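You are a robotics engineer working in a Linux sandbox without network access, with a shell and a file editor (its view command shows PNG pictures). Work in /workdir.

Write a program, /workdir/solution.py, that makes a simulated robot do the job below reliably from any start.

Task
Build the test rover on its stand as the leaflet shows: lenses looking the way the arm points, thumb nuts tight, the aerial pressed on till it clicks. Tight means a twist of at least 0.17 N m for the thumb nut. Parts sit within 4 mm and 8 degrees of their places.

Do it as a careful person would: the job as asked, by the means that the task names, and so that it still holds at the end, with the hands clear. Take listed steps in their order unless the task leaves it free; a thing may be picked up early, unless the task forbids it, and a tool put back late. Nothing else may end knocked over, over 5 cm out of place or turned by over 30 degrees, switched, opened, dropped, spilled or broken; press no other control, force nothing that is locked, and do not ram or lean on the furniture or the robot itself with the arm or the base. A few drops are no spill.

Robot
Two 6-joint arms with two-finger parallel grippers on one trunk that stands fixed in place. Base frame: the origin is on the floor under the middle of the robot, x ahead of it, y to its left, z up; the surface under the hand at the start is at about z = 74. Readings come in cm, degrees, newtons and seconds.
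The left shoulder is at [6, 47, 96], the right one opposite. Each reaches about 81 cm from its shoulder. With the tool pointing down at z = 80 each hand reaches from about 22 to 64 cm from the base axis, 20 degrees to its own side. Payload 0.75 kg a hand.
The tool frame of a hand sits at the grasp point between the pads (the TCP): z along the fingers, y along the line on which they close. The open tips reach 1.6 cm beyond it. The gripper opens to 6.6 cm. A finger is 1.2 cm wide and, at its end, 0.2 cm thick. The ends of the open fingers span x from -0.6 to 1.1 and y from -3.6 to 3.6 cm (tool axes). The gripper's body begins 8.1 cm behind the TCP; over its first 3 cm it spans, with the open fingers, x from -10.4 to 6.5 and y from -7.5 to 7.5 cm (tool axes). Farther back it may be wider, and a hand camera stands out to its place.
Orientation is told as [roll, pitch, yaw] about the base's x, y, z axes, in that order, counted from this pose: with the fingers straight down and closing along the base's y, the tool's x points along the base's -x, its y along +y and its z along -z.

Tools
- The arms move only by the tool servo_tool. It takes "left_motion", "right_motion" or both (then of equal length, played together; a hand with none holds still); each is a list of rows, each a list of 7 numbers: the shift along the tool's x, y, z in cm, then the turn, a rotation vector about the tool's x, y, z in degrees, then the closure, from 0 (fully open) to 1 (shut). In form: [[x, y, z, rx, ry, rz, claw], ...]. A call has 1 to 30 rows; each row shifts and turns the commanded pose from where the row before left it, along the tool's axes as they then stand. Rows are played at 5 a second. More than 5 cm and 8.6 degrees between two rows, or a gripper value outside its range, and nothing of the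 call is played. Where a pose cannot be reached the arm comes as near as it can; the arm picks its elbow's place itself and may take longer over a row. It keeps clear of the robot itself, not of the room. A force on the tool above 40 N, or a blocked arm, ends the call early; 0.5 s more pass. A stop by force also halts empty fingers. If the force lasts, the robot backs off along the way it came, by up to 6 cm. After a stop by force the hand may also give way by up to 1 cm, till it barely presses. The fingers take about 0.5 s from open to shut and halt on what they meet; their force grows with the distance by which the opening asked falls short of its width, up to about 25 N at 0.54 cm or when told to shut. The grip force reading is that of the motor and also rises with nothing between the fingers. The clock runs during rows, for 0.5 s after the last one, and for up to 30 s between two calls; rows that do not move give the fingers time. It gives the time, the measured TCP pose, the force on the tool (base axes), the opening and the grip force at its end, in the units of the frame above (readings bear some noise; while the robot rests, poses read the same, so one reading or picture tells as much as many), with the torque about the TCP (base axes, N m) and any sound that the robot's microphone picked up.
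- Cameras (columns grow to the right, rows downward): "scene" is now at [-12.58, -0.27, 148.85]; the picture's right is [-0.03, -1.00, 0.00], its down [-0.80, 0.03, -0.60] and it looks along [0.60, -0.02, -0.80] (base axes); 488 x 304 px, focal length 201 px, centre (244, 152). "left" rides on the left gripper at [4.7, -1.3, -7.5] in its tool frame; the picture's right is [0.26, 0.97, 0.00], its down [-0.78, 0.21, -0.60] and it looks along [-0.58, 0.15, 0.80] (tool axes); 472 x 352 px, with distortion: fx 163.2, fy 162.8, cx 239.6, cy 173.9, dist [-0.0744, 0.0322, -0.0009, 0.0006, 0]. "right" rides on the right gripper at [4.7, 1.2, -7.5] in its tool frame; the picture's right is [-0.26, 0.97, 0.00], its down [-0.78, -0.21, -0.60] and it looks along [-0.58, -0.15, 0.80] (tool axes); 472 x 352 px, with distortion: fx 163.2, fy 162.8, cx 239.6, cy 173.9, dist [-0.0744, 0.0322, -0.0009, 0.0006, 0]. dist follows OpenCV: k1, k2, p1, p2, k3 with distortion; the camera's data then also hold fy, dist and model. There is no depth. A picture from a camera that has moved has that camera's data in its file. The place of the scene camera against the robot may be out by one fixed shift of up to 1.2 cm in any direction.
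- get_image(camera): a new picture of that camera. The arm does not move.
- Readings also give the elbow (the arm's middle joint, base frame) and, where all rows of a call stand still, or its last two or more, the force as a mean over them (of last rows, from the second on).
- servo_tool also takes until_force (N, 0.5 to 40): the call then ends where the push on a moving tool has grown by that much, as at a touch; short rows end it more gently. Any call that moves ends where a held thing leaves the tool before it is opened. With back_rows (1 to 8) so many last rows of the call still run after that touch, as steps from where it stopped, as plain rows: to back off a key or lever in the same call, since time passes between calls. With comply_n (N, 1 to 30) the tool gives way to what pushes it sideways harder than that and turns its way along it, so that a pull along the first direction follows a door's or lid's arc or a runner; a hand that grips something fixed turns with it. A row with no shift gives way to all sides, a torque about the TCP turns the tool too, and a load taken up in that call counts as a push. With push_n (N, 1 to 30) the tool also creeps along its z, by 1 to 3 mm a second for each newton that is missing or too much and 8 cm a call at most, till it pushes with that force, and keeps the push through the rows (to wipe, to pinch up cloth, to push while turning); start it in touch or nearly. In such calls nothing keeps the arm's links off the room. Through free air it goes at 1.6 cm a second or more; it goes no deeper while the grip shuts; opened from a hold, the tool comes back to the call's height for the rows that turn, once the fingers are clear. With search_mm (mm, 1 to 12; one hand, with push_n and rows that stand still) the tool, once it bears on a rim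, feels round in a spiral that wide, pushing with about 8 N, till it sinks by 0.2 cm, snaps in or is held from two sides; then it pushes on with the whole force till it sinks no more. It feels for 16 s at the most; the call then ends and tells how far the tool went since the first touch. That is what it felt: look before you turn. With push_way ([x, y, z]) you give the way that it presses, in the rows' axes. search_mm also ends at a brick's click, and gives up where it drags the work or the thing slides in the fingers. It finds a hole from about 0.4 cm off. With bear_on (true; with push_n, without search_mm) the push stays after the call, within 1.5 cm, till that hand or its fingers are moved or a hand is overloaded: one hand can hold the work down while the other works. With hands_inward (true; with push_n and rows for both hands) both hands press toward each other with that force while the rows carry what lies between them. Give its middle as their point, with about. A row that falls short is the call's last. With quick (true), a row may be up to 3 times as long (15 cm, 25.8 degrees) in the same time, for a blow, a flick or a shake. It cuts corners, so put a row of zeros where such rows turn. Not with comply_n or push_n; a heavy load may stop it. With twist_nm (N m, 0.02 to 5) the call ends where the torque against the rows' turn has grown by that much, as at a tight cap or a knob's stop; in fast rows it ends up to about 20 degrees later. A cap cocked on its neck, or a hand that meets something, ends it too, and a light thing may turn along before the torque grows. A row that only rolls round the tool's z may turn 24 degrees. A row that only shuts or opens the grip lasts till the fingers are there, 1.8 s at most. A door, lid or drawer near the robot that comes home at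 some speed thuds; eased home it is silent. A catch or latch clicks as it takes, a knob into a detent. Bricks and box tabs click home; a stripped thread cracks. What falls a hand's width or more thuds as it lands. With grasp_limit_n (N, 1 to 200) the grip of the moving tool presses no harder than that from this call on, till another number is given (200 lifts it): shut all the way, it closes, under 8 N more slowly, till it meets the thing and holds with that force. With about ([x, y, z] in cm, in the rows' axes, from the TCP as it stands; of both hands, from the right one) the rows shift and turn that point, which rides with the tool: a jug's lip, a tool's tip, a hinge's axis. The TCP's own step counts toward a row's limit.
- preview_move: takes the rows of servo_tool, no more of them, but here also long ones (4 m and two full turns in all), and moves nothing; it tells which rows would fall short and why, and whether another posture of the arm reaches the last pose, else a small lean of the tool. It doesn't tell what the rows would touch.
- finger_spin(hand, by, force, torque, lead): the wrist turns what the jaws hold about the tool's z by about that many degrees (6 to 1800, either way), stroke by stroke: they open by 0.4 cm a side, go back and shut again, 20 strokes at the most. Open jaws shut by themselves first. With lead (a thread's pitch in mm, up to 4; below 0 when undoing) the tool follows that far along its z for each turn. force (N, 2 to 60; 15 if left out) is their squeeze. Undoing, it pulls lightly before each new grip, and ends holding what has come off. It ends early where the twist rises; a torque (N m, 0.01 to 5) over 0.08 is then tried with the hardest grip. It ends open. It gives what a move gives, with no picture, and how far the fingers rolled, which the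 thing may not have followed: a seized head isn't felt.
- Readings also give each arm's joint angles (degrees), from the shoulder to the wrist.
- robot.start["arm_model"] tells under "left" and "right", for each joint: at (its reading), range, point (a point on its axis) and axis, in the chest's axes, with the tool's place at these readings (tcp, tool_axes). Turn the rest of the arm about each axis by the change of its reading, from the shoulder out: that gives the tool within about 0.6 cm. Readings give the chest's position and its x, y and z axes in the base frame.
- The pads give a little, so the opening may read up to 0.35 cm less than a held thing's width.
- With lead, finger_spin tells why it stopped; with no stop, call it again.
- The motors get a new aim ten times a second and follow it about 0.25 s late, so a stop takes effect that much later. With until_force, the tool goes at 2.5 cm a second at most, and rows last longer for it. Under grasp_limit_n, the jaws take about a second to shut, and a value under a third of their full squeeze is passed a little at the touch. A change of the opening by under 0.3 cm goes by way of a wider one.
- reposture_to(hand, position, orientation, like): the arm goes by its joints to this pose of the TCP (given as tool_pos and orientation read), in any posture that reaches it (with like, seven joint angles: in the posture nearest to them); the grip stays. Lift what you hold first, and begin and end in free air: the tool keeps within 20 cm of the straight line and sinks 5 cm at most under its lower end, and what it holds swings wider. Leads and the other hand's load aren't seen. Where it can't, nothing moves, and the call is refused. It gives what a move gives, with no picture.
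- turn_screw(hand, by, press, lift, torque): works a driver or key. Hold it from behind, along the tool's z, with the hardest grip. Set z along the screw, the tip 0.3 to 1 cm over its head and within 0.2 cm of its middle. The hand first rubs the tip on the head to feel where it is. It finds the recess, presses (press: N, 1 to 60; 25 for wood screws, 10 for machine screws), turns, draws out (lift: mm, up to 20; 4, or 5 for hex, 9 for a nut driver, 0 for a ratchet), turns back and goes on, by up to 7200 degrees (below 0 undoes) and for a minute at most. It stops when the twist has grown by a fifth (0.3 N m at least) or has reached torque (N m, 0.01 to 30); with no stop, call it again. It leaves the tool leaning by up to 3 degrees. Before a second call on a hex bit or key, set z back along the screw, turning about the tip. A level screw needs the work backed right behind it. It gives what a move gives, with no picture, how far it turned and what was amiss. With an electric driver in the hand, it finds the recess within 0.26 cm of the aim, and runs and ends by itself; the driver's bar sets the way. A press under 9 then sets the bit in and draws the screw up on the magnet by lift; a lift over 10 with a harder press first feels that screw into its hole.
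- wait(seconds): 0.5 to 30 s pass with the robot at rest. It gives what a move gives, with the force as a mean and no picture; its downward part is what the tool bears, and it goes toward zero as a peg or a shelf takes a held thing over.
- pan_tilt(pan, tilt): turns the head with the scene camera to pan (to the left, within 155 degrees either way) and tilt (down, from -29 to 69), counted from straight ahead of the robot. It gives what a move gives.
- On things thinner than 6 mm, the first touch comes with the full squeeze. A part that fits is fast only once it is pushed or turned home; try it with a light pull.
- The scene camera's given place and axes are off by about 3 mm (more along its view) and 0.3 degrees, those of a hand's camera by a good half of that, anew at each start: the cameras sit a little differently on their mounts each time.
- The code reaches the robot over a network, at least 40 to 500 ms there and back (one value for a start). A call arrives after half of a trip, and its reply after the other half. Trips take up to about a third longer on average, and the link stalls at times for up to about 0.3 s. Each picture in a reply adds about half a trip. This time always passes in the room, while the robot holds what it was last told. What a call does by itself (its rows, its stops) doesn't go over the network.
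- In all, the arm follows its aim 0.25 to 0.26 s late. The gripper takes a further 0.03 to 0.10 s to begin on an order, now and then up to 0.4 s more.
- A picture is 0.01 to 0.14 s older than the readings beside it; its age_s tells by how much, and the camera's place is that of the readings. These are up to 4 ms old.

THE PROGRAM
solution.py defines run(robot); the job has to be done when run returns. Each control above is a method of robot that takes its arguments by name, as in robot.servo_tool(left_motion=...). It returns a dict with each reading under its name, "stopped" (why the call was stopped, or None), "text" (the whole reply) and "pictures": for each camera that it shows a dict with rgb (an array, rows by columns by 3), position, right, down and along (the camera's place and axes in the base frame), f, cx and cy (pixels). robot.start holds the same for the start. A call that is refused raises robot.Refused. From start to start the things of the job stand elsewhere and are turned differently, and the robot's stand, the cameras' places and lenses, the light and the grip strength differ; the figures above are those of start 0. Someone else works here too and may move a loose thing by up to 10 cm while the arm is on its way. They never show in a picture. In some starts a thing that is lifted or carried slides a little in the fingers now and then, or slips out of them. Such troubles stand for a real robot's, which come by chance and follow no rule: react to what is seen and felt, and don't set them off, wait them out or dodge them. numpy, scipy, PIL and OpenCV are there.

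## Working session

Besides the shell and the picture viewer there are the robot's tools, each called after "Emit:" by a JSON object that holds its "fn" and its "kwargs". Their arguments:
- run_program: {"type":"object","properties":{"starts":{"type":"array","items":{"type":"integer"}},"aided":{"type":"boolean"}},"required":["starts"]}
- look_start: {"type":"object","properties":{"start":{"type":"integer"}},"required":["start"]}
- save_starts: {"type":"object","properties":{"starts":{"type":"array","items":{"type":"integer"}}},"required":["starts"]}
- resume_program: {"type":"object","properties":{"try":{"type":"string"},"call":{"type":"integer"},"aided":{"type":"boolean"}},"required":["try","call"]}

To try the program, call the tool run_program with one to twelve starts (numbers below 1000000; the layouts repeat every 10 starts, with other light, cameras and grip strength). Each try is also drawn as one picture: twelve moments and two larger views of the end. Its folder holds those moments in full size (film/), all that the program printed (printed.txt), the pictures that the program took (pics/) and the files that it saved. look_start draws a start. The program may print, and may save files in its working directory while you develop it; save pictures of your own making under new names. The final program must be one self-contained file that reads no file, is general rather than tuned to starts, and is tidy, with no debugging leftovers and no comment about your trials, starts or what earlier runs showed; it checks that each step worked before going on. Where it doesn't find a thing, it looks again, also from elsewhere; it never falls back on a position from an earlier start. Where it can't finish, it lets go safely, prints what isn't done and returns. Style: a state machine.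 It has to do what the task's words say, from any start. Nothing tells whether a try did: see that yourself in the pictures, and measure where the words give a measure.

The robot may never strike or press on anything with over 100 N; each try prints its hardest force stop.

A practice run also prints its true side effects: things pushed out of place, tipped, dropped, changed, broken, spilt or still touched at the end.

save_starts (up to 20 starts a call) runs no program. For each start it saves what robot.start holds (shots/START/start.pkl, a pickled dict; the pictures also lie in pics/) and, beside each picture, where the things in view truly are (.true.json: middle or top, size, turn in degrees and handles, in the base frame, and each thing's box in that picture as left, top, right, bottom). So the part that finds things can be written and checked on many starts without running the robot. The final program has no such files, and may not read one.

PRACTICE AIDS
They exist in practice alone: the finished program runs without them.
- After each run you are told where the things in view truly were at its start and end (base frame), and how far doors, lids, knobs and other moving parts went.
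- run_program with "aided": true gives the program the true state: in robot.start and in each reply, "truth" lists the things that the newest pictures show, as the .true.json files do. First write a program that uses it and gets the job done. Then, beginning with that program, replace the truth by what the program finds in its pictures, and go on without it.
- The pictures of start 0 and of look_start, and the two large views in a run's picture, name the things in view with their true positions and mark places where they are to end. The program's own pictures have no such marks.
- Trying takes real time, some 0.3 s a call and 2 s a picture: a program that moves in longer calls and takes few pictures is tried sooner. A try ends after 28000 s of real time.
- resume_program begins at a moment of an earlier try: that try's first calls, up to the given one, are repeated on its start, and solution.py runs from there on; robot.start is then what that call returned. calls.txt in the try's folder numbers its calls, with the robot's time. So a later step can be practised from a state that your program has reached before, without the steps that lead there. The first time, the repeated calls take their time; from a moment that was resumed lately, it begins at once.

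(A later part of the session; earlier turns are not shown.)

```bash
cd /workdir && cat src/40_vision.py src/50_arm.py src/60_world.py
```

```text
# ---------------------------------------------------------------- pictures

# Corners of the convex pieces of a finger in the tool's frame; y counts out from its inner face.
FINGER_PIECES = (
    [(-0.1, 0, 1.65), (0.85, 0, 1.65), (0.85, 0.15, 1.65), (-0.1, 0.15, 1.65), (-1.35, 0, -5.7),
     (-1.35, 2.4, -5.7), (2.3, 0, -4.2), (2.3, 1.9, -4.2), (2.3, 0, -6), (2.3, 2.4, -6)],
    [(x, y, z) for x, z in ((2.3, -4.2), (3, -4.8), (3.1, -5.4), (2.4, -6)) for y in (0, 2.4)],
    [(x, y, z) for x in (-0.6, 2.3) for y in (0, 2.5) for z in (-6, -8.2)])


class View:
    """An undistorted picture, with the pose of its camera in the bench's frame."""

    def __init__(self, picture, pose):
        self.pose, self.focal = pose, picture["f"]
        self.middle = np.array([picture["cx"], picture["cy"]])
        rgb = np.ascontiguousarray(picture["rgb"], np.uint8)
        self.size = np.array(rgb.shape[1::-1])
        self.open = np.zeros(rgb.shape[:2], np.uint8)
        self.open[2:-2, 2:-2] = 1
        if "dist" in picture:
            ideal = np.array([[self.focal, 0, self.middle[0]], [0, self.focal, self.middle[1]], EZ])
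            lens = ideal.copy()
            lens[1, 1] = picture["fy"]
            maps = cv2.initUndistortRectifyMap(lens, np.array(picture["dist"], float), None, ideal,
                                               rgb.shape[1::-1], cv2.CV_32FC1)
            rgb = cv2.remap(rgb, *maps, cv2.INTER_CUBIC, borderMode=cv2.BORDER_REPLICATE)
        self.rgb = rgb
        self.tones = tones(rgb)

    @property
    def centre(self):
        return self.pose[:3, 3]

    def hide_fingers(self, mount, width, margin=2):
        """Marks what the hand itself covers; mount is the camera's pose in the tool's frame."""
        covered = np.zeros_like(self.open)
        for side, piece in itertools.product((-1, 1), FINGER_PIECES):
            local = carry(inverse(mount), (piece + EY * width / 2) * (1, side, 1))
            pixels = local[:, :2] / np.maximum(local[:, 2:], 0.2) * self.focal + self.middle
            cv2.fillConvexPoly(covered, cv2.convexHull(np.rint(pixels).astype(np.int32)), 1)
        covered[-35:] = 1
        disc = cv2.getStructuringElement(cv2.MORPH_ELLIPSE, (2 * margin + 1,) * 2)
        self.open &= 1 - cv2.dilate(covered, disc)

    def hide_balls(self, centres, radii):
        sight = centres - self.centre
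        first = unit(np.cross(sight, self.pose[:3, 0]))
        second, around = np.cross(unit(sight), first), np.arange(8)[:, None, None] * np.pi / 4
        pixels, depth = self.project(centres + radii[:, None] * (np.cos(around) * first + np.sin(around) * second))
        for n in np.flatnonzero(depth.min(0) > 1):
            cv2.fillConvexPoly(self.open, np.rint(pixels[:, n]).astype(np.int32), 0)

    def project(self, points):
        """Pixels and depths of points."""
        local = (points - self.centre) @ self.pose[:3, :3]
        depth = local[..., 2]
        return local[..., :2] / np.maximum(depth, 1e-3)[..., None] * self.focal + self.middle, depth

    def rays(self, pixels):
        flat = (np.asarray(pixels) - self.middle) / self.focal
        return unit(np.concatenate([flat, np.ones_like(flat[..., :1])], -1)) @ self.pose[:3, :3].T

    def pick(self, image, pixels):
        """The image's values at the nearest pixels."""
        pixels = np.clip(pixels + 0.5, 0, self.size - 1).astype(int)
        return image[pixels[..., 1], pixels[..., 0]]

    def shows(self, pixels):
        return self.pick(self.open, pixels) > 0


MIX = np.float32([[0.33, 0.34, 0.33], [1, -1, 0], [0.5, 0.5, -1]])


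def tones(rgb):
    """Brightness and two colour differences, in which dark things keep their contrast."""
    return ((np.asarray(rgb, np.float32) + 10) / 265) ** 0.7 @ MIX.T


PAINT_TONES = tones([(128, 128, 128), (100, 110, 122), (175, 176, 172), (195, 195, 190),
                     (185, 187, 190), (42, 42, 43), (205, 165, 45), (205, 178, 45), (220, 110, 45),
                     (170, 35, 35), (45, 135, 60), (50, 90, 175), (35, 45, 105), (90, 75, 55)])


class Contour:
    """The visible model edges of some bodies in a view, and the picture's edges across them."""

    def __init__(self, view, bodies, scenery, reach, spacing=3):
        parts = []
        for n, body in enumerate(bodies):
            points, tangents, lines = body.shape.outline(carry(inverse(body.pose), view.centre))
            parts.append((np.full(len(lines), n), points, carry(body.pose, points),
                          tangents @ body.pose[:3, :3].T, lines + 4096 * n + 2048))
        owner, local, points, tangents, lines = (np.concatenate(p) for p in zip(*parts))
        pixels, depth = view.project(points)
        keep = np.flatnonzero((depth > 1) & view.shows(pixels))
        along = view.project(points[keep] + 0.01 * tangents[keep])[0] - pixels[keep]
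        across = unit(along[:, ::-1] * (1, -1))
        cell = np.where(abs(along[:, 0]) > abs(along[:, 1]), pixels[keep, 0] // spacing,
                        pixels[keep, 1] // spacing + 500) + 1000 * (along.sum(1) > 0)
        first = np.unique(lines[keep] * 2000 + cell, return_index=True)[1]
        keep, across = keep[first], across[first]
        scene = Scene(list(bodies) + [b for b in scenery if b not in bodies], view.centre)
        sight = points[keep] - view.centre
        seen = scene.cast(unit(sight))[0] > norm(sight, axis=1) - 0.06
        keep, across = keep[seen], across[seen]
        self.view, self.bodies, self.across = view, bodies, across
        self.owner, self.local, self.pixels = owner[keep], local[keep], pixels[keep]
        self.lines = np.unique(lines[keep], return_inverse=True)[1]
        self.paints = [scene.paint[scene.cast(view.rays(self.pixels + side * across))[1]]
                       for side in (-1, 1)]
        self.dev = [np.concatenate([b.dev[k] for b in bodies])[keep] for k in (0, 1)] if hasattr(bodies[0], "dev") else None  # DEV
        self.steps = np.arange(-reach, reach + 0.1, 0.5)
        self.contrast, self.places = np.zeros(0), self.steps
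        self.strength = self._strengths() if len(keep) else np.zeros((0, len(self.steps)))
        self.worth = (0.4 + 0.6 * self.contrast) / (1 + np.bincount(self.lines)[self.lines] / 12)

    def _strengths(self):
        """How well each step across each edge looks like the edge that is expected there."""
        steps = np.r_[self.steps[0] - 0.5, self.steps, self.steps[-1] + 0.5]
        spots = (self.pixels[:, None] + steps[:, None] * self.across[:, None]).astype(np.float32)
        aside = (self.across[:, None, ::-1] * (1, -1)).astype(np.float32)
        profile = sum(cv2.remap(self.view.tones, spots + k * aside, None, cv2.INTER_CUBIC)
                      for k in (-1, 0, 1)) / 3
        change = profile[:, 2:] - profile[:, :-2]
        size = norm(change, axis=2)
        expected = PAINT_TONES[self.paints[1]] - PAINT_TONES[self.paints[0]]
        expected[(self.paints[0] == UNKNOWN) | (self.paints[1] == UNKNOWN)] = 0
        self.contrast = np.minimum(norm(expected, axis=1) / 0.2, 1)
        agreement = np.einsum("nsk,nk->ns", change, unit(expected)) / (size + 1e-6)
        trust = 1 - self.contrast[:, None] * (1 - np.clip(agreement + 0.3, 0.02, 1))
        before, after = np.roll(size, 1, 1), np.roll(size, -1, 1)
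        peak = (size > before) & (size >= after) & self.view.shows(spots[:, 1:-1])
        peak[:, [0, -1]] = False
        bend = np.minimum(before + after - 2 * size, -1e-6)
        self.places = self.steps + np.where(peak, 0.25 * (before - after) / bend, 0)
        return peak * trust * size ** 2 / (size ** 2 + 0.025 ** 2)

    def gearing(self):
        """The edge points, the pixels that they have moved across, and those they move for a cm."""
        poses = np.array([b.pose for b in self.bodies])[self.owner]
        points = np.einsum("nij,nj->ni", poses[:, :3, :3], self.local) + poses[:, :3, 3]
        pixels, depth = self.view.project(points)
        slant = ((pixels - self.view.middle) * self.across).sum(1)
        pull = np.c_[self.across * self.view.focal, -slant] / np.maximum(depth, 1)[:, None]
        return points, ((pixels - self.pixels) * self.across).sum(1), pull @ self.view.pose[:3, :3].T

    def match(self, moved, blur):
        """The errors of the edge points in pixels, and their weights."""
        errors = self.places - moved[:, None]
        votes = self.strength * np.exp(-0.5 * (errors / np.reshape(blur, (-1, 1))) ** 2)
        total = votes.sum(1)
        self.support = total / (total + 0.3)
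        return (votes * errors).sum(1) / (total + 1e-9), self.support * self.worth

    def backing(self, body=None):
        """The share of a body's clear edges that the picture shows, and the number of their points."""
        clear = self.contrast * (self.owner == self.bodies.index(body) if body else 1)
        return clear @ self.support / (0.75 * clear.sum() + 1e-6), clear.sum()


class Fit:
    """Moves views and bodies, within their joint doubt, till model edges lie on the pictures' edges."""

    def __init__(self, things, doubt):
        self.slots = {thing: slice(6 * n, 6 * n + 6) for n, thing in enumerate(things)}
        self.starts = {thing: (thing.pose, thing.centre) for thing in things}
        self.doubt, self.stiffness, self.twists = doubt, np.linalg.inv(doubt), np.zeros(len(doubt))

    def move(self, change):
        self.twists = self.twists + change
        for thing, (pose, centre) in self.starts.items():
            thing.pose = screw(self.twists[self.slots[thing]], centre) @ pose

    def undo(self):
        for thing, (pose, _) in self.starts.items():
            thing.pose = pose

    def rows(self, contour):
        """How far each edge point moves across its edge with each twist, and how far it has moved."""
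        points, moved, pull = contour.gearing()
        rows = np.zeros((len(points), len(self.twists)))
        movers = [(body, contour.owner == n, 1) for n, body in enumerate(contour.bodies)]
        for thing, own, sign in movers + [(contour.view, slice(None), -1)]:
            if thing in self.slots:
                lever = np.cross(points[own] - thing.centre, pull[own])
                rows[own, self.slots[thing]] = sign * np.hstack([lever, pull[own]])
        return rows, moved

    def scatter(self, rows):
        """The doubt of each edge point, in pixels."""
        return np.sqrt(((rows @ self.doubt) * rows).sum(1))

    def search(self, contour, thing):
        """Tries many poses of one thing, in rounds that close in on the best of them."""
        (rows, moved), slot = self.rows(contour), self.slots[thing]
        if len(rows) < 8:
            return
        follow = self.doubt[:, slot] @ np.linalg.inv(np.linalg.cholesky(self.doubt[slot, slot])).T
        rows = np.float32(rows @ follow)
        width, tries = np.median(norm(rows, axis=1)), RANDOM.normal(size=(1500, 6))
        for blur in np.maximum(width * np.array([0.4, 0.3, 0.2, 0.15]), 1.2):
            bell = np.exp(-0.5 * (np.subtract.outer(contour.steps, contour.steps) / blur) ** 2)
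            merit = np.log(0.2 + np.minimum(contour.strength @ bell, 1)) * contour.worth[:, None]
            steps = np.float32(2 * tries) @ rows.T + np.float32(2 * (moved - contour.steps[0]) + 0.5)
            steps = np.clip(steps, 0, len(bell) - 1).astype(np.int32) + len(bell) * np.arange(len(rows))
            scores = np.float32(merit).take(steps).sum(1) - 0.5 * (tries ** 2).sum(1)
            best = tries[np.argsort(-scores)[:20]]
            tries = np.vstack([best, RANDOM.multivariate_normal(best[:5].mean(0), np.cov(best.T), 400)])
        self.move(follow @ best[:3].mean(0))
        self.doubt = self.doubt - follow @ follow.T * (1 - min(1.5 / width, 1) ** 2)

    def settle(self, contours, shares, finest):
        """Takes a step for each share of the points' doubt, by which their edges are blurred."""
        scatters = [self.scatter(self.rows(contour)[0]) for contour in contours]
        for share in shares:
            matrix, vector = self.stiffness.copy(), -self.stiffness @ self.twists
            for contour, scatter in zip(contours, scatters):
                rows, moved = self.rows(contour)
                blur = np.hypot(finest, share * np.minimum(scatter, 6))
                errors, weights = contour.match(moved, blur)
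                weighted = rows.T * (weights / (0.7 * blur) ** 2)
                matrix += weighted @ rows
                vector += weighted @ errors
            self.doubt = np.linalg.inv(matrix)
            self.move(1.2 * self.doubt @ vector)

    def run(self, first):
        """Fits a view and its bodies from coarse to fine; gives the last contour."""
        view, bodies, (rows, _) = first.view, first.bodies, self.rows(first)
        for thing in self.slots:
            own = slice(None) if thing is view else first.owner == bodies.index(thing)
            width = np.median(np.r_[0, self.scatter(rows[own])])
            if width > 3:
                reach = int(min(2.5 * width, 30))
                self.search(Contour(view, bodies if thing is view else [thing], bodies, reach, 6), thing)
        self.settle([Contour(view, bodies, (), 7, 5)], (1, 0.7, 0.5, 0.3), 1)
        contour = Contour(view, bodies, (), 3)
        self.settle([contour], (2, 1, 0), 0.7)
        return contour


# ---------------------------------------------------------------- the arms

UPPER_ARM, FOREARM, HAND, ELBOW_SET = 30.59, 30.0, 19.98, 11.25
LOWEST = np.array([-100, -95, 24, -165, 10, -168])
HIGHEST = np.array([100, 67, 165, 165, 121, 168])
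PARKED = np.array([0, -25, 100, 0, 100, 0.])
WIDE_OPEN = 6.6
# A joint stays this far behind its aim for friction, and by so much for each N m of weight.
FRICTION = np.array([0.25, 0.65, 0.5, 0.15, 0.15, 0.35])
SAG = np.array([0, -0.08, 0.03, 0, -0.5, 0])


def links(joints):
    """The frames of upper arm, forearm and tool, counted from the shoulder."""
    waist, shoulder, elbow, roll, wrist, spin = np.moveaxis(joints, -1, 0)
    upper = turn(EZ, waist) @ turn(EY, shoulder + ELBOW_SET)
    fore = upper @ shift(z=UPPER_ARM) @ turn(EY, elbow - ELBOW_SET) @ turn(EZ, roll)
    return upper, fore, fore @ shift(z=FOREARM) @ turn(EY, wrist) @ turn(EZ, spin) @ shift(z=HAND)


def joints_for(tool):
    """The joint angles that bring the tool to a pose, or stretch the arm toward it."""
    x, y, z = np.moveaxis(tool[..., :3, 3] - HAND * tool[..., :3, 2], -1, 0)
    span = np.sqrt(x * x + y * y + z * z)
    waist, slant = np.arctan2(y, x), np.arccos(z / span)
    upper, fore = (np.arccos(np.clip((a * a + span * span - b * b) / (2 * a * span), -1, 1))
                   for a, b in ((UPPER_ARM, FOREARM), (FOREARM, UPPER_ARM)))
    upper, fore = slant - upper - np.radians(ELBOW_SET), slant + fore
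    x, y, z = np.moveaxis(tool[..., :3, :3], (-2, -1), (0, 1))
    x, y = np.cos(waist) * x + np.sin(waist) * y, np.cos(waist) * y - np.sin(waist) * x
    x, z = np.cos(fore) * x - np.sin(fore) * z, np.sin(fore) * x + np.cos(fore) * z
    return np.degrees(np.stack([waist, upper, fore - upper, np.arctan2(y[2], x[2]),
                                np.arccos(np.clip(z[2], -1, 1)), np.arctan2(z[1], -z[0])], -1))


def loads(joints):
    """The torques of the arm's own weight on its joints, in N m."""
    waist, shoulder, elbow, roll, wrist, _ = np.radians(np.moveaxis(joints, -1, 0))
    out, up = np.sin(shoulder + elbow), np.cos(shoulder + elbow)
    on_elbow = 3.4 * out + 0.8 * (out * np.cos(wrist) + up * np.sin(wrist) * np.cos(roll))
    return np.stack([0 * waist, on_elbow + 5.7 * np.sin(shoulder + np.radians(ELBOW_SET)), on_elbow,
                     -0.8 * out * np.sin(wrist) * np.sin(roll),
                     0.8 * (up * np.sin(wrist) + out * np.cos(wrist) * np.cos(roll)), 0 * waist], -1)


def strain(joints):
    """A cost that grows toward the ends of the joints' ranges, and is endless beyond them."""
    room = np.minimum(joints - LOWEST, HIGHEST - joints)
    cost = (np.maximum(1 - room / (10, 8, 24, 60, 15, 25), 0) ** 2).sum(-1)
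    return np.where(room.min(-1) > 0, 4 * cost, np.inf)


def finger_balls():
    balls = []
    for z in (1.5, 1.1, 0.6, 0, -0.7, -1.5, -2.5, -3.7, -5.2, -7):
        radius = min(0.12 + 0.155 * (1.65 - z), 1.3)
        back, front = min(-0.5, -0.4 + 0.17 * z), min(0.9 + 0.32 * (1.65 - z), 3.1)
        for x in np.linspace(back + radius, front - radius, 3 if z > -2 else 2):
            balls.append((x, 1.15 * radius, z, 1.15 * radius))
    return np.array(balls)


FINGER_BALLS = finger_balls()
HAND_BALLS = np.array(
    [(x, y, -10, 2.3) for x in (-1.3, 1.3) for y in (-5.7, -2.9, 0, 2.9, 5.7)]
    + [(5, y, -8.7, 2) for y in (-1.2, 1.2)] + [(-8.3, y, -11.8, 3) for y in (-1, 1)]
    + [(-4.6, 0, -12.5, 3), (0, 0, -13.5, 4), (0, 0, -17, 3.8), (0, 0, -20, 3.8)])
FOREARM_BALLS = np.array([(0, 0, z, 3.8) for z in (0, 5, 10, 15, 20, 25)])


def hand_balls(width):
    """Balls (x, y, z, radius) that cover the hand at this opening, in the tool's frame."""
    finger = FINGER_BALLS + (0, width / 2, 0, 0)
    return np.vstack([finger, finger * (1, -1, 1, 1), HAND_BALLS])


def camera_pose(picture):
    axes = np.transpose([picture["right"], picture["down"], picture["along"]])
    return frame(Rotation.from_matrix(axes).as_matrix(), picture["position"])


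class Arm:
    """One arm: its readings, and the errors by which its true pose differs from them.

    The rows of `errors` are the joints' offsets, their give under load, and twists of the arm's
    root, of the camera on its mount and of the tool. The last holds only near the present posture.
    """

    DRIFT = spread(0.35, 0.1)
    DOUBT = block_diag(np.diag([1, 1, 1, 9, 4, 7]), np.diag([1e-6, 0.01, 0.03, 0.5, 0.5, 1e-6]),
                       spread(0.5, 0.9), spread(0.2, 0.17), DRIFT)

    def __init__(self, side, start, base):
        self.side, self.shoulder = side, shift(6, 47 if side == "left" else -47, 96)
        self.root, self.errors = base @ self.shoulder, np.zeros((5, 6))
        self.read(start)
        self.mount = inverse(self.shoulder @ links(self.joints)[2]) @ camera_pose(start["pictures"][side])
        self.aim, self.claw, self.bias = self.joints, 0.0, np.zeros(6)
        self.seen_at = self.joints
        self.part = self.grip = None

    def read(self, reply):
        angles = Rotation.from_euler("xyz", reply[self.side + "_orientation"], degrees=True)
        tool = frame(angles.as_matrix() * (-1, 1, -1), reply[self.side + "_tool_pos"])
        self.joints = joints_for(inverse(self.shoulder) @ tool)
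        self.width = reply[self.side + "_gripper_width"]

    def read_picture(self, picture):
        self.joints = joints_for(inverse(self.shoulder) @ camera_pose(picture) @ inverse(self.mount))

    def frames(self, joints, errors=None):
        """The true frames of forearm, tool and camera on the bench."""
        offsets, give, root, mount, drift = np.moveaxis(self.errors if errors is None else errors, -2, 0)
        _, fore, tool = links(joints + offsets + give * loads(joints))
        root = self.root @ screw(root)
        tool = root @ tool @ screw(drift)
        return root @ fore, tool, tool @ self.mount @ screw(mount)

    @property
    def tool(self):
        return self.frames(self.joints)[1]

    def solve(self, tool):
        """The readings at which the tool truly has this pose on the bench."""
        offsets, give, root, _, drift = self.errors
        joints = joints_for(inverse(self.root @ screw(root)) @ tool @ inverse(screw(drift))) - offsets
        joints -= give * loads(joints)
        return (joints + 180) % 360 - 180

    def aim_for(self, joints, change):
        """The aim that brings joints, which move by this change, to these angles."""
        return joints + SAG * loads(joints) + self.bias + FRICTION * np.tanh(change / (0.3 * FRICTION))

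    @property
    def lean(self):
        """How far the aim is from the middle of the band in which friction holds the joints."""
        return self.aim - self.aim_for(self.joints, 0)

    def learn_bias(self, change):
        """Takes note of where a motion through free air has left the joints."""
        moved = abs(change) > 0.3 * FRICTION
        self.bias += self.lean - np.where(moved, FRICTION * np.sign(change), np.clip(self.lean, -FRICTION, FRICTION))

    def sway(self, link, pivot):
        """How the tool (1) or the camera (2) twists about a pivot with each of the errors."""
        nudged = self.errors + 1e-5 * np.eye(30).reshape(30, 5, 6)
        motions = self.frames(self.joints, nudged)[link] @ inverse(self.frames(self.joints)[link])
        return np.c_[motions[:, (2, 0, 1), (1, 2, 0)], carry(motions, pivot) - pivot].T / 1e-5

    def balls(self, joints, width):
        """Centres and radii of balls that cover hand and forearm."""
        fore, tool, _ = self.frames(joints)
        hand = hand_balls(width)
        return (np.concatenate([carry(tool, hand[:, :3]), carry(fore, FOREARM_BALLS[:, :3])], -2),
                np.r_[hand[:, 3], FOREARM_BALLS[:, 3]])


# ---------------------------------------------------------------- what the robot believes

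RESTING = spread((0.4, 0.4, 2), (0.15, 0.15, 0.04))
PER_PICTURE = spread(0.15, 0.015)


class World:
    """The poses of the parts and the errors of the arms, with their joint doubt (a Kalman filter)."""

    def __init__(self, arms):
        self.fixed = [Body(model.__name__, Shape(model()), np.eye(4))
                      for model in (table_model, stand_model, rack_model, holders_model)]
        self.beyond = Body("beyond", Shape(beyond_solids(), 5), np.eye(4))
        self.arms, self.parts, self.slots, self.doubt = arms, [], {}, np.zeros((0, 0))
        for arm in arms:
            self.restart(arm, arm.DOUBT)

    def restart(self, thing, doubt):
        """Gives a thing a doubt that is not bound up with that of others."""
        if thing not in self.slots:
            self.slots[thing] = slice(len(self.doubt), len(self.doubt) + len(doubt))
            self.doubt = block_diag(self.doubt, doubt)
        slot = self.slots[thing]
        self.doubt[slot], self.doubt[:, slot] = 0, 0
        self.doubt[slot, slot] = doubt

    def add(self, part, doubt):
        self.parts.append(part)
        self.restart(part, doubt)

    def loosen(self, parts, doubt):
        """Allows for a motion that the parts may have made together."""
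        gearing = np.zeros((len(self.doubt), 6))
        for part in parts:
            gearing[self.slots[part]] = np.eye(6)
            gearing[self.slots[part]][3:, :3] = skew(parts[0].centre - part.centre)
        self.doubt += gearing @ doubt @ gearing.T

    def holder(self, part):
        return next((arm for arm in self.arms if arm.part is part), None)

    def other(self, arm):
        return self.arms[arm is self.arms[0]]

    def obstacles(self, *without):
        return self.fixed + [self.beyond] + [part for part in self.parts if part not in without]

    def follow_hands(self):
        for arm in self.arms:
            if arm.part:
                arm.part.pose = arm.tool @ inverse(arm.grip)

    def forget_drift(self, arm):
        kept = np.exp(-0.02 - abs(arm.joints - arm.seen_at).max() / 60)
        slot = slice(self.slots[arm].stop - 6, self.slots[arm].stop)
        arm.errors[-1] *= kept
        self.doubt[slot] *= kept
        self.doubt[:, slot] *= kept
        self.doubt[slot, slot] += (1 - kept ** 2) * arm.DRIFT
        arm.seen_at = arm.joints

    def view_from(self, arm, picture):
        arm.read_picture(picture)
        for each in self.arms:
            self.forget_drift(each)
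        self.follow_hands()
        _, tool, camera = arm.frames(arm.joints)
        view, other = View(picture, camera), self.other(arm)
        view.hide_fingers(inverse(tool) @ camera, arm.width, 5)
        view.hide_balls(*other.balls(other.joints, other.width))
        return view

    def observe(self, arm, view):
        """Learns from a hand's picture. Gives its contour, or None where it fits nowhere."""
        first = Contour(view, self.fixed + self.parts, (), 1, 6)
        counts = np.bincount(first.owner, minlength=len(first.bodies))[len(self.fixed):]
        parts = [part for part, count in zip(self.parts, counts) if count > 8]
        gearing = np.zeros((6 + 6 * len(parts), len(self.doubt)))
        gearing[:6, self.slots[arm]] = arm.sway(2, view.centre)
        for rows, part in zip(gearing[6:].reshape(-1, 6, len(self.doubt)), parts):
            holder = self.holder(part)
            rows[:, self.slots[part]] = np.kron(np.eye(2), holder.tool[:3, :3] if holder else np.eye(3))
            if holder:
                rows[:, self.slots[holder]] = holder.sway(1, part.centre)
        tries = []
        for extra in (0, 0.05, 0.3, 0.3, 1):
            doubt = self.doubt.copy()
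            doubt[self.slots[arm], self.slots[arm]] += extra * arm.DOUBT
            before = gearing @ doubt @ gearing.T + np.kron(np.eye(1 + len(parts)), PER_PICTURE)
            fit = Fit([view] + parts, before)
            contour = fit.run(first)
            tries.append((contour.backing()[0] - 0.05 * (extra > 0), view.pose, doubt, before, fit, contour))
            fit.undo()
            if tries[-1][0] > 0.65:
                break
        backing, pose, doubt, before, fit, contour = max(tries, key=lambda found: found[0])
        if backing < 0.5:
            return None
        gain = doubt @ gearing.T @ fit.stiffness
        doubt -= gain @ (before - fit.doubt) @ gain.T
        view.pose, self.doubt = pose, (doubt + doubt.T) / 2
        self.correct(gain @ fit.twists)
        return contour

    def correct(self, change):
        for part in self.parts:
            holder, twist = self.holder(part), change[self.slots[part]]
            if holder:
                holder.grip = holder.grip @ inverse(screw(twist, carry(inverse(holder.grip), part.shape.middle)))
            else:
                part.pose = screw(twist, part.centre) @ part.pose
        for arm in self.arms:
            arm.errors += change[self.slots[arm]].reshape(5, 6)
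        self.follow_hands()
```

```bash
cd /workdir && cat src/65_find.py src/70_plan.py
```

```text
# ---------------------------------------------------------------- finding things

# For each paint, as logarithms against the mat: brightness, red less green, yellow less blue;
# then the scatter of the brightness, and that of the colour along and across its own hue.
TINTS = np.array([
    (0, 0.1, 0.2, 1.5, 1, 1), (-0.05, 0, 0, 0.3, 0.025, 0.02), (0.42, 0.05, 0.11, 0.2, 0.025, 0.025),
    (0.4, 0.07, 0.13, 0.4, 0.04, 0.025), (0.4, 0.06, 0.09, 0.45, 0.035, 0.025), (-1, 0.06, 0.09, 0.6, 0.045, 0.03),
    (0.15, 0.25, 1.1, 0.5, 0.5, 0.06), (0.2, 0.21, 1.1, 0.5, 0.35, 0.06), (0, 0.58, 1, 0.6, 0.45, 0.12),
    (-0.5, 1.15, 0.7, 0.45, 0.35, 0.1), (-0.35, -0.7, 0.28, 0.45, 0.32, 0.07), (-0.1, -0.3, -0.6, 0.4, 0.3, 0.06),
    (-0.25, -0.1, -0.5, 0.5, 0.38, 0.05), (-0.1, 0.11, 0.21, 0.4, 0.15, 0.04)])
GREY = np.array([0.055, 0.1])
LOOSE = spread(5, 0.35)
Sighting = namedtuple("Sighting", "score sure pose doubt")


def find_bench(picture, bodies):
    """The pose of the robot's base on the bench, from the yellow stand in the scene camera's picture."""
    camera = camera_pose(picture)
    view, found = View(picture, camera), []
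    _, red, yellow = np.moveaxis(view.tones, -1, 0)
    _, _, stats, middles = cv2.connectedComponentsWithStats(np.uint8((yellow > 0.2) & (abs(red) < 0.4 * yellow)))
    for ray in view.rays(middles[1 + np.argsort(-stats[1:, 4])[:4]]):
        stand = camera[:3, 3] + ray * (MAT_HEIGHT + 4 - camera[2, 3]) / ray[2]
        for _ in range(3):
            view.pose = shift(*STAND_AT, 4) @ shift(*-stand) @ camera
            Fit([view], spread((0.3, 0.3, 2), (2, 3, 1))).run(Contour(view, bodies, (), 1, 6))
            contour = Fit([view], spread((0.1, 0.1, 1), 1)).run(Contour(view, bodies, (), 1, 6))
            found.append((contour.backing()[0] + contour.backing(bodies[1])[0], camera @ inverse(view.pose)))
        backing, bench = max(found, key=lambda pair: pair[0])
        if backing > 1.1:
            return inverse(frame((upright(bench[:3, 2]) @ bench)[:3, :3], bench[:3, 3]))
    return None


class Evidence:
    """The odds of each paint at every other pixel of a view, and what known bodies put there."""

    def __init__(self, view, bodies):
        self.view, self.bodies = view, []
        self.rays = view.rays(np.moveaxis(np.mgrid[:view.size[1]:2, :view.size[0]:2][::-1], 0, -1) + 0.5)
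        self.depth = np.where(view.open[::2, ::2], np.inf, 0)
        self.paint = np.full(self.depth.shape, UNKNOWN)
        for body in bodies:
            self.cover(body)
        light = np.log(cv2.resize(np.float32(view.rgb), self.depth.shape[::-1], interpolation=cv2.INTER_AREA) + 10)
        tint, plain = light @ MIX.T, np.isin(self.paint, (MAT, TABLE, WHITE))
        tint -= np.median(np.vstack([tint[0, :1], tint[plain] - TINTS[self.paint[plain], :3]]), axis=0)
        odds = []
        for mean, scatter in TINTS.reshape(-1, 2, 3):
            a, b = unit(mean[1:] - GREY)
            off = (tint - np.float32(mean)) @ np.float32(np.array([EX, (0, a, -b), (0, b, a)]) / scatter)
            odds.append((1 + (off * off).sum(-1) / 7) ** -5 / np.float32(scatter.prod()))
        self.odds = np.log(odds / np.max(odds, axis=0) + 0.03)
        self.odds[UNKNOWN] = -0.7

    def cast(self, body):
        """The pixels at which a body would show, with its depths and paints there."""
        sight = body.centre - self.view.centre
        room = sight @ sight - body.shape.radius ** 2
        rows, columns = np.nonzero((self.rays @ sight > np.sqrt(abs(room))) | (room < 0))
        scene = Scene([body], self.view.centre)
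        depth, met = scene.cast(self.rays[rows, columns])
        front = depth < self.depth[rows, columns]
        return (rows[front], columns[front]), depth[front], scene.paint[met[front]]

    def cover(self, body):
        where, depth, paint = self.cast(body)
        self.depth[where], self.paint[where] = depth, UNKNOWN if body.name == "beyond" else paint
        self.bodies.append(body)

    def gains(self, paint, where):
        return self.odds[(paint, *where)] - self.odds[(self.paint[where], *where)]

    def quick_scores(self, shape, poses):
        """How much better each pose of a shape explains the colours, from a few points of it."""
        directions, points, paints, areas = shape.sights
        local = np.float32(inverse(self.view.pose) @ poses)
        sight = np.einsum("ni,nij->nj", carry(local, shape.middle), local[:, :3, :3])
        nearest = (sight @ directions.T).argmin(1)
        x, y, z = (local[:, :3, :3] @ points[nearest] + local[:, :3, 3:]).swapaxes(0, 1)
        where = tuple(np.clip((v / np.maximum(z, 0.1) * self.view.focal + middle + 0.5) / 2, 0, size - 1).astype(int)
                      for v, middle, size in zip((y, x), self.view.middle[::-1].tolist(), self.depth.shape))
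        seen = np.sqrt(x * x + y * y + z * z) < self.depth[where] + 0.3
        return (seen * self.gains(paints[nearest], where)).mean(1) * areas[nearest]

    def seeds(self, kind, count):
        """Poses in which a part would show its paints at pixels that nothing explains yet."""
        shape, pixels = kind.shape, tuple(np.indices(self.depth.shape))
        points, _, paints = shape.faces
        own, ground = np.unique(paints), self.view.centre[:2] - self.rays[..., :2] * (self.view.centre[2] - 2) / self.rays[..., 2:]
        near = (ground > TABLE_SPAN[0]).all(-1) & (ground < TABLE_SPAN[1]).all(-1) & (self.rays[..., 2] < -0.3)
        odd = np.array([cv2.erode(np.uint8(near & (self.depth > 0) & (self.gains(paint, pixels) > 0.6)), np.ones((2, 2)))
                        for paint in own])
        if not odd.any():
            return np.zeros((0, 4, 4))
        blobs = cv2.connectedComponents(odd.reshape(-1, odd.shape[2]))[1][odd.reshape(-1, odd.shape[2]) > 0]
        paint, rows, columns = np.nonzero(odd)
        weights = np.bincount(blobs)[blobs] ** -0.3 * self.gains(own[paint], (rows, columns)) ** 2
        weights /= np.bincount(paint, weights)[paint]
        chosen = RANDOM.choice(len(blobs), count, p=weights / weights.sum())
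        spots = np.array([RANDOM.choice(points[paints == each], count) for each in own])[paint[chosen], range(count)]
        beds, chances = shape.beds
        lying, manner = beds[RANDOM.choice(len(beds), count, p=chances)], RANDOM.random(count)
        lying[manner < 0.3] = shift(z=-shape.low[2])
        lying[manner > 0.8] = screw(RANDOM.normal((0, 0, 0, 0, 0, 4), (0.5, 0.5, 0, 0, 0, 3), (count, 6))[manner > 0.8]) @ lying[manner > 0.8]
        poses = frame(position=np.outer(RANDOM.random(count) < 0.3, -EZ)) @ turn(EZ, RANDOM.uniform(0, 360, count)) @ lying
        spots, rays = (poses @ np.c_[spots, np.ones(count)][..., None])[:, :3, 0], self.rays[rows[chosen], columns[chosen]]
        return frame(position=self.view.centre - spots + rays * (spots - self.view.centre)[:, 2:] / rays[:, 2:]) @ poses


def ground_under(points):
    return np.where(((points[..., :2] > MAT_SPAN[0]) & (points[..., :2] < MAT_SPAN[1])).all(-1), 0, -1)


def distinct(kind, poses, count, degrees=35):
    """The first so many poses that differ from those before them."""
    centres, left, chosen = carry(poses, kind.shape.middle), np.ones(len(poses), bool), []
    while left.any() and len(chosen) < count:
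        chosen.append(left.argmax())
        angles = angle_between((poses[chosen[-1]] @ kind.twins)[:, None], poses).min(0)
        left &= (angles > degrees) | (norm(centres - centres[chosen[-1]], axis=1) > kind.shape.radius / 2)
    return poses[chosen]


def likely_poses(kind, evidence):
    """The poses that explain the colours best, from random seeds that are improved in rounds."""
    shape = kind.shape

    def scores(poses):
        corners = carry(poses, shape.hull[:25])
        gaps = (corners[..., 2] - ground_under(corners)).min(1)
        total = sum(each.quick_scores(shape, poses) for each in evidence)
        return total - abs(total) * np.interp(gaps, (-2, -0.3, 0.3, 1.5, 12), (1, 0, 0, 0.1, 0.2))

    poses = np.concatenate([each.seeds(kind, 6000 // len(evidence)) for each in evidence])
    if not len(poses):
        return poses
    poses = poses[np.argsort(-scores(poses))[:600]]
    for size, count in ((1, 24), (0.8, 20), (0.6, 16), (0.5, 12), (0.35, 10), (0.25, 8), (0.15, 8)):
        poses = distinct(kind, poses, count)
        twists = size * RANDOM.normal(0, (0.12, 0.12, 0.25, 0.6, 0.6, 0.3), (len(poses), 50, 6))
        twists[:, 0], twists[:, :20, (0, 1, 5)] = 0, 0
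        centres = frame(position=carry(poses, shape.middle))[:, None]
        tries = centres @ screw(twists) @ inverse(centres) @ poses[:, None]
        merits = scores(tries.reshape(-1, 4, 4)).reshape(len(poses), -1)
        poses = tries[range(len(poses)), merits.argmax(1)][np.argsort(-merits.max(1))]
    return distinct(kind, poses, 4)


def at_rest(kind, pose):
    """The pose near this one in which the part sits in its holder or lies flat, if there is one."""
    centre = carry(pose, kind.shape.middle)
    for home in kind.homes:
        homes = home @ kind.twins
        if norm(carry(home, kind.shape.middle) - centre) < 1 and angle_between(homes, pose).min() < 47:
            return homes[angle_between(homes, pose).argmin()]
    beds, chances = kind.shape.beds
    ups = beds[:, 2, :3] @ pose[:3, :3].T
    for up in ups[(chances > 0.02) & (ups[:, 2] > 0.96)]:
        flat = shift(*centre) @ upright(up) @ shift(*-centre) @ pose
        points = carry(flat, kind.shape.edges)
        lowest, levels = points[:, 2].min(), ground_under(points[points[:, 2] < points[:, 2].min() + 0.1])
        if abs(lowest - levels.max()) < 0.7 and np.mean(levels == levels.max()) > 0.5:
            return shift(z=levels.max() - lowest) @ flat
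    return None


def examine(kind, pose, doubt, evidence):
    """Fits a part's edges from this pose on, and tells how well the pictures bear it out."""
    part = Part(kind, pose)
    fit = Fit([part], doubt)
    for reach, shares, finest in ((7, (1, 0.7, 0.5), 1), (4, (2, 1, 0.5), 0.9), (3, (1, 0), 0.8)):
        contours = [Contour(each.view, [part], each.bodies, reach) for each in evidence]
        fit.settle(contours, shares, finest)
    score, tally = 0, np.zeros(5)
    for each, contour in zip(evidence, contours):
        where, _, paint = each.cast(part)
        gain, (backing, count) = each.gains(paint, where).sum(), contour.backing()
        score += gain + 8 * (contour.support - 0.4) @ (0.4 + 0.6 * contour.contrast)
        tally += backing * count, count, each.odds[(paint, *where)].sum(), gain, len(paint)
    backing, (odds, gain) = tally[0] / (tally[1] + 3), tally[2:4] / (tally[4] + 5)
    DEV.append((backing, odds, gain, tally[1]))  # DEV
    return Sighting(score, backing > 0.6 and odds > -1.3 and gain > 0.3, part.pose, fit.doubt)


def sight(kind, evidence, expected=()):
    """The best sighting of one more part of this kind, or None."""
    found, shape = [], kind.shape

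    def consider(pose):
        merits = [each.quick_scores(shape, pose[None])[0] / norm(each.view.centre - pose[:3, 3]) for each in evidence]
        best = [evidence[n] for n in np.argsort(merits)[-3:]]
        loose = examine(kind, pose, LOOSE, best)
        found.append(loose._replace(score=0.85 * loose.score))
        rest = at_rest(kind, loose.pose)
        if rest is not None:
            still = examine(kind, rest, RESTING, best)
            found.append(still._replace(score=still.score * (1.06 if rest[2, 2] > 0.99 else 1)))

    for pose in list(expected) + kind.homes:
        if sum(each.quick_scores(shape, pose[None])[0] for each in evidence) > 0:
            consider(pose)
            if found[-1].sure and DEV[-1][0] > 0.8:
                return found[-1]
    for pose in likely_poses(kind, evidence):
        consider(pose)
    if found:
        best = max(found, key=lambda sighting: sighting.score).pose @ shift(*shape.middle)
        cube = best @ frame(Rotation.create_group("O").as_matrix()) @ shift(*-shape.middle)
        merits = sum(each.quick_scores(shape, cube) for each in evidence) * np.where(cube[:, 2, 2] > 0.9, 1.2, 1)
        merits[0] = 1.01 * merits.max()
        for pose in distinct(kind, cube[np.argsort(-merits)[:(merits > 0.6 * merits[0]).sum()]], 5)[1:]:
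            consider(pose)
    return max((each for each in found if each.sure), key=lambda sighting: sighting.score, default=None)
DEV = []  # DEV


# ---------------------------------------------------------------- planning

STAND_OFF = 6
HERE, SEAT, REST, AIR = range(4)
Station = namedtuple("Station", "role pose cost")
# One hand takes the part with this grip and opening, and brings it to the station.
Stage = namedtuple("Stage", "arm grip width station")


class Trouble(Exception):
    """A step did not work."""


def lift_for(world, part, pose):
    """How far a part has to go up from a pose till it is clear of all else."""
    heights = np.arange(3, 9)
    points = carry(frame(position=np.outer(heights, EZ)) @ pose, part.shape.hull)
    return heights[(clearance(world.obstacles(part), points, 0, 1.5) - 0.1 * heights).argmax()]


def hand_gaps(bodies, tools, widths, enough=1):
    centres = hand_balls(0)[:, :3] + np.multiply.outer(widths, (hand_balls(1) - hand_balls(0))[:, :3])
    return clearance(bodies, carry(tools, centres), hand_balls(0)[:, 3], enough)


def crowding(gaps, least=0.05):
    return np.where(gaps > least, 4 * np.clip(1 - gaps, 0, 1) ** 3, np.inf)


class Planner:
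    """Finds the cheapest way for a part to one of its seats, by way of other grips where need be.

    Between two grips the part stands on the mat or goes from hand to hand. Costs are first
    guessed from reach alone; those along the best way are then worked out, till it stays the best.
    """

    def __init__(self, world, part, seats, shunned):
        self.world, self.part, self.holder = world, part, world.holder(part)
        self.grips, self.widths, self.grip_costs = part.kind.grips
        for grip in shunned:
            unlike = angle_between(self.grips, grip) / 30 + norm(self.grips[:, :3, 3] - grip[:3, 3], axis=1) / 3
            self.grip_costs = self.grip_costs + 4 * np.exp(-unlike ** 2)
        if self.holder:
            self.grips = np.concatenate([self.grips, [self.holder.grip]])
            self.widths, self.grip_costs = np.r_[self.widths, self.holder.width], np.r_[self.grip_costs, np.inf]
        self.stations, self.costs = [], np.zeros((0, 2, len(self.grips)), np.float32)
        self.checked, self.paired = set(), set()
        self.add([Station(HERE, part.pose, 0)] + [Station(SEAT, seat, 0) for seat in seats])

    def add(self, stations):
        self.stations += stations
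        guesses = [[self.guess(arm, station) for arm in self.world.arms] for station in stations]
        self.costs = np.concatenate([self.costs, np.float32(guesses)])

    def guess(self, arm, station):
        tools, costs = station.pose @ self.grips, np.full(len(self.grips), np.inf)
        if station.role == AIR:
            fitting = tools[:, :3, 2] @ unit((self.world.other(arm).root - arm.root)[:3, 3]) > 0.45
            costs[fitting] = 0
        else:
            sight = unit(tools[:, :3, :3] @ arm.mount[:3, 3])[:, 2]
            fitting = (tools[:, 2, 2] < 0.1) & (sight > 0)
            costs[fitting] = (2 * (1 - sight ** 2) + 2 * (1 + tools[:, 2, 2]) + abs(tools[:, 2, 1]))[fitting]
        costs[fitting] += strain(arm.solve(tools[fitting]))
        return costs

    def check(self, index):
        """Works out the costs at a station, with the ways in and out and what stands round it."""
        station, bodies = self.stations[index], self.world.obstacles(self.part)
        lift = 0 if station.role == AIR else lift_for(self.world, self.part, station.pose)
        for arm, costs in zip(self.world.arms, self.costs[index]):
            live = np.flatnonzero(np.isfinite(costs))
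            tools, gaps = station.pose @ self.grips[live], np.ones(len(live))
            least = np.where(np.isfinite(self.grip_costs[live]), 0.05, -0.3)
            joints, openings = arm.solve(tools), np.minimum(self.widths[live] + PLAY, WIDE_OPEN)
            for back, up in ((0, 0), (STAND_OFF, 0), (0, lift), (2, 0), (4, 0), (0, lift / 2)):
                now = np.flatnonzero((gaps > least) & np.isfinite(costs[live]))
                moved = shift(z=up) @ tools[now] @ shift(z=-back)
                gaps[now] = np.minimum(gaps[now], hand_gaps(bodies, moved, openings[now]))
                there = arm.solve(moved)
                swing = abs(there - joints[now]).max(1)
                costs[live[now]] += 0.15 * strain(there) + np.where(swing < 50, 0, np.inf)
            costs[live] += crowding(gaps, least)
        self.checked.add(index)

    @cached_property
    def pairs(self):
        """The costs of two grips at once."""
        points, ways = np.float32(self.grips[:, :3, 3]), np.float32(self.grips[:, :3, 2])
        facing = ways @ ways.T
        return np.where((cdist(points, points) > 2.5) & (facing < 0.3), 1 + facing, np.float32(np.inf))

    def pair(self, giver):
        own = hand_balls(self.widths[giver] + PLAY)
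        for taker in np.flatnonzero(np.isfinite(self.pairs[giver])):
            other = hand_balls(self.widths[taker] + PLAY)
            gaps = cdist(carry(self.grips[giver], own[:, :3]), carry(self.grips[taker], other[:, :3]))
            self.pairs[giver, taker] += crowding((gaps - own[:, 3:] - other[:, 3]).min() / 2.5, 0.3)
        self.paired.add(giver)

    def stopovers(self):
        shape, bodies, stations = self.part.shape, self.world.obstacles(self.part), []
        ring = carry(turn(EZ, range(0, 360, 45)), shape.hull)[..., :2].reshape(-1, 2)
        for y in range(-42, 43, 6) if self.part.kind.stands else ():
            spots = np.array([(x, y + d, 4) for x in np.arange(ring.max() - 21, 0, 2) for d in (-2, 0, 2)])
            room = clearance(bodies[1:], spots[:, None] - np.outer((0, 3), EZ), ring.max(), 5)
            if room.max() > 1.5:
                turns = turn(EZ, np.arange(0, 360 / len(self.part.kind.twins), 45))
                stations += [Station(REST, shift(*spots[room.argmax(), :2]) @ pose, 5) for pose in turns]
        middle = (self.world.arms[0].root + self.world.arms[1].root)[:3, 3] / 2
        for ahead, height, yaw in ((30, 15, 0), (34, 16, 45), (38, 20, 22), (32, 23, 67)):
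            for rotation in Rotation.create_group("O").as_matrix():
                pose = (shift(middle[0] + ahead, middle[1], height) @ turn(EZ, yaw) @ turn(EY, yaw / 2)
                        @ frame(rotation) @ shift(*-shape.middle))
                if clearance(bodies, carry(pose, shape.hull), 0, 3) > 2.5:
                    stations.append(Station(AIR, pose, 6 + height / 10))
        return stations

    def regrip(self, held):
        """From the costs of holding the part, those after a regrip, and where each comes from."""
        arrive, found = self.costs + held, []
        spots = np.unique(np.round(carry(self.grips, 0.7 * EZ) / 3), axis=0, return_inverse=True)[1]
        for index, station in enumerate(self.stations):
            if station.role == REST:
                found.append((index, *np.unravel_index(arrive[index].argmin(), held.shape)))
            for side in (0, 1) if station.role == AIR else ():
                live = np.flatnonzero(np.isfinite(arrive[index, side]))
                live = live[np.argsort(arrive[index, side, live])]
                found += [(index, side, grip) for grip in live[np.sort(np.unique(spots[live], return_index=True)[1])[:4]]]
        after, origins = np.full_like(held, np.inf), np.zeros(held.shape + (3,), int)
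        for index, side, grip in found:
            costs = self.costs[index] + (arrive[index, side, grip] + self.stations[index].cost)
            if self.stations[index].role == AIR:
                costs[side], costs[1 - side] = np.inf, costs[1 - side] + self.pairs[grip]
            better = costs < after
            after[better], origins[better] = costs[better], (index, side, grip)
        return after + np.float32(self.grip_costs), origins

    def cheapest(self, regrips):
        """The cost of the best way with so many regrips, and its stations, arms and grips."""
        while True:
            held, trail = self.costs[0] + np.float32(self.grip_costs), []
            if self.holder:
                held[:], held[self.world.arms.index(self.holder), -1] = np.inf, 0
            for _ in range(regrips):
                held, origins = self.regrip(held)
                trail.append(origins)
            totals = self.costs[1:1 + sum(station.role == SEAT for station in self.stations)] + held
            if np.isinf(totals.min()):
                return np.inf, []
            way = [np.add(np.unravel_index(totals.argmin(), totals.shape), (1, 0, 0))]
            for origins in reversed(trail):
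                way.insert(0, origins[tuple(way[0][1:])])
            stations = {index for index, _, _ in way} - self.checked
            givers = {grip for index, _, grip in way if self.stations[index].role == AIR} - self.paired
            if not stations and not givers:
                return totals.min(), way
            for index in stations:
                self.check(index)
            for giver in givers:
                self.pair(giver)

    def route(self, most=3):
        """The cost and the stages of the best way."""
        best = np.inf, []
        if not self.holder:
            self.check(0)
        for regrips in range(most + 1):
            if regrips == 1:
                self.add(self.stopovers())
            best = min(best, self.cheapest(regrips), key=lambda found: found[0])
            if best[0] < 15 * (regrips + 1):
                break
        return best[0], [Stage(self.world.arms[side], self.grips[grip], self.widths[grip], self.stations[index])
                         for index, side, grip in best[1]]


def free_path(world, arm, goal):
    """Joint angles by way of which an arm gets to the goal without touching anything."""
    bodies, other = world.obstacles(arm.part), world.other(arm)
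    others, sizes = other.balls(other.joints, other.width)

    def shortfall(stops):
        joints = np.vstack([np.linspace(a, b, 3 + int((abs(b - a) / (1.5, 1.5, 2, 4, 4, 8)).sum()))
                            for a, b in zip(stops, stops[1:])])
        centres, radii = arm.balls(joints, arm.width)
        if arm.part:
            load = carry(arm.frames(joints)[1] @ inverse(arm.grip), arm.part.shape.hull)
            centres, radii = np.hstack([centres, load]), np.r_[radii, np.zeros(load.shape[1])]
        gaps = clearance(bodies, centres, radii, 2.5)
        for n in np.flatnonzero(cdist(centres[:, 0], others).min(1) < 35):
            gaps[n] = min(gaps[n], (cdist(centres[n], others) - sizes - radii[:, None]).min())
        gone = np.r_[0, norm(np.diff(centres, axis=0), axis=2).mean(1).cumsum()]
        return (np.minimum(np.minimum(gaps[0] + 0.2 * gone, gaps[-1] + 0.2 * (gone[-1] - gone)), 2.5) - gaps).max()

    start, up = arm.joints, np.array([0, -1, -0.3, 0, 0, 0])
    ways = [[start, goal]] + [[start, start + a * up, goal + b * up, goal] for a, b in sorted(
        itertools.product((3, 7, 12, 20), repeat=2), key=sum)]
    ways += [[start] + [np.clip(end + RANDOM.uniform(0, 15) * up + RANDOM.normal(0, (5, 4, 8, 10, 12, 10)),
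                                LOWEST, HIGHEST) for end in (start, goal)] + [goal] for _ in range(60)]
    shortfalls = []
    for way in ways:
        shortfalls.append(shortfall(way))
        if shortfalls[-1] < 0.3:
            break
    if min(shortfalls) > 1.8:
        raise Trouble("no free path")
    return ways[np.argmin(shortfalls)][1:]
```

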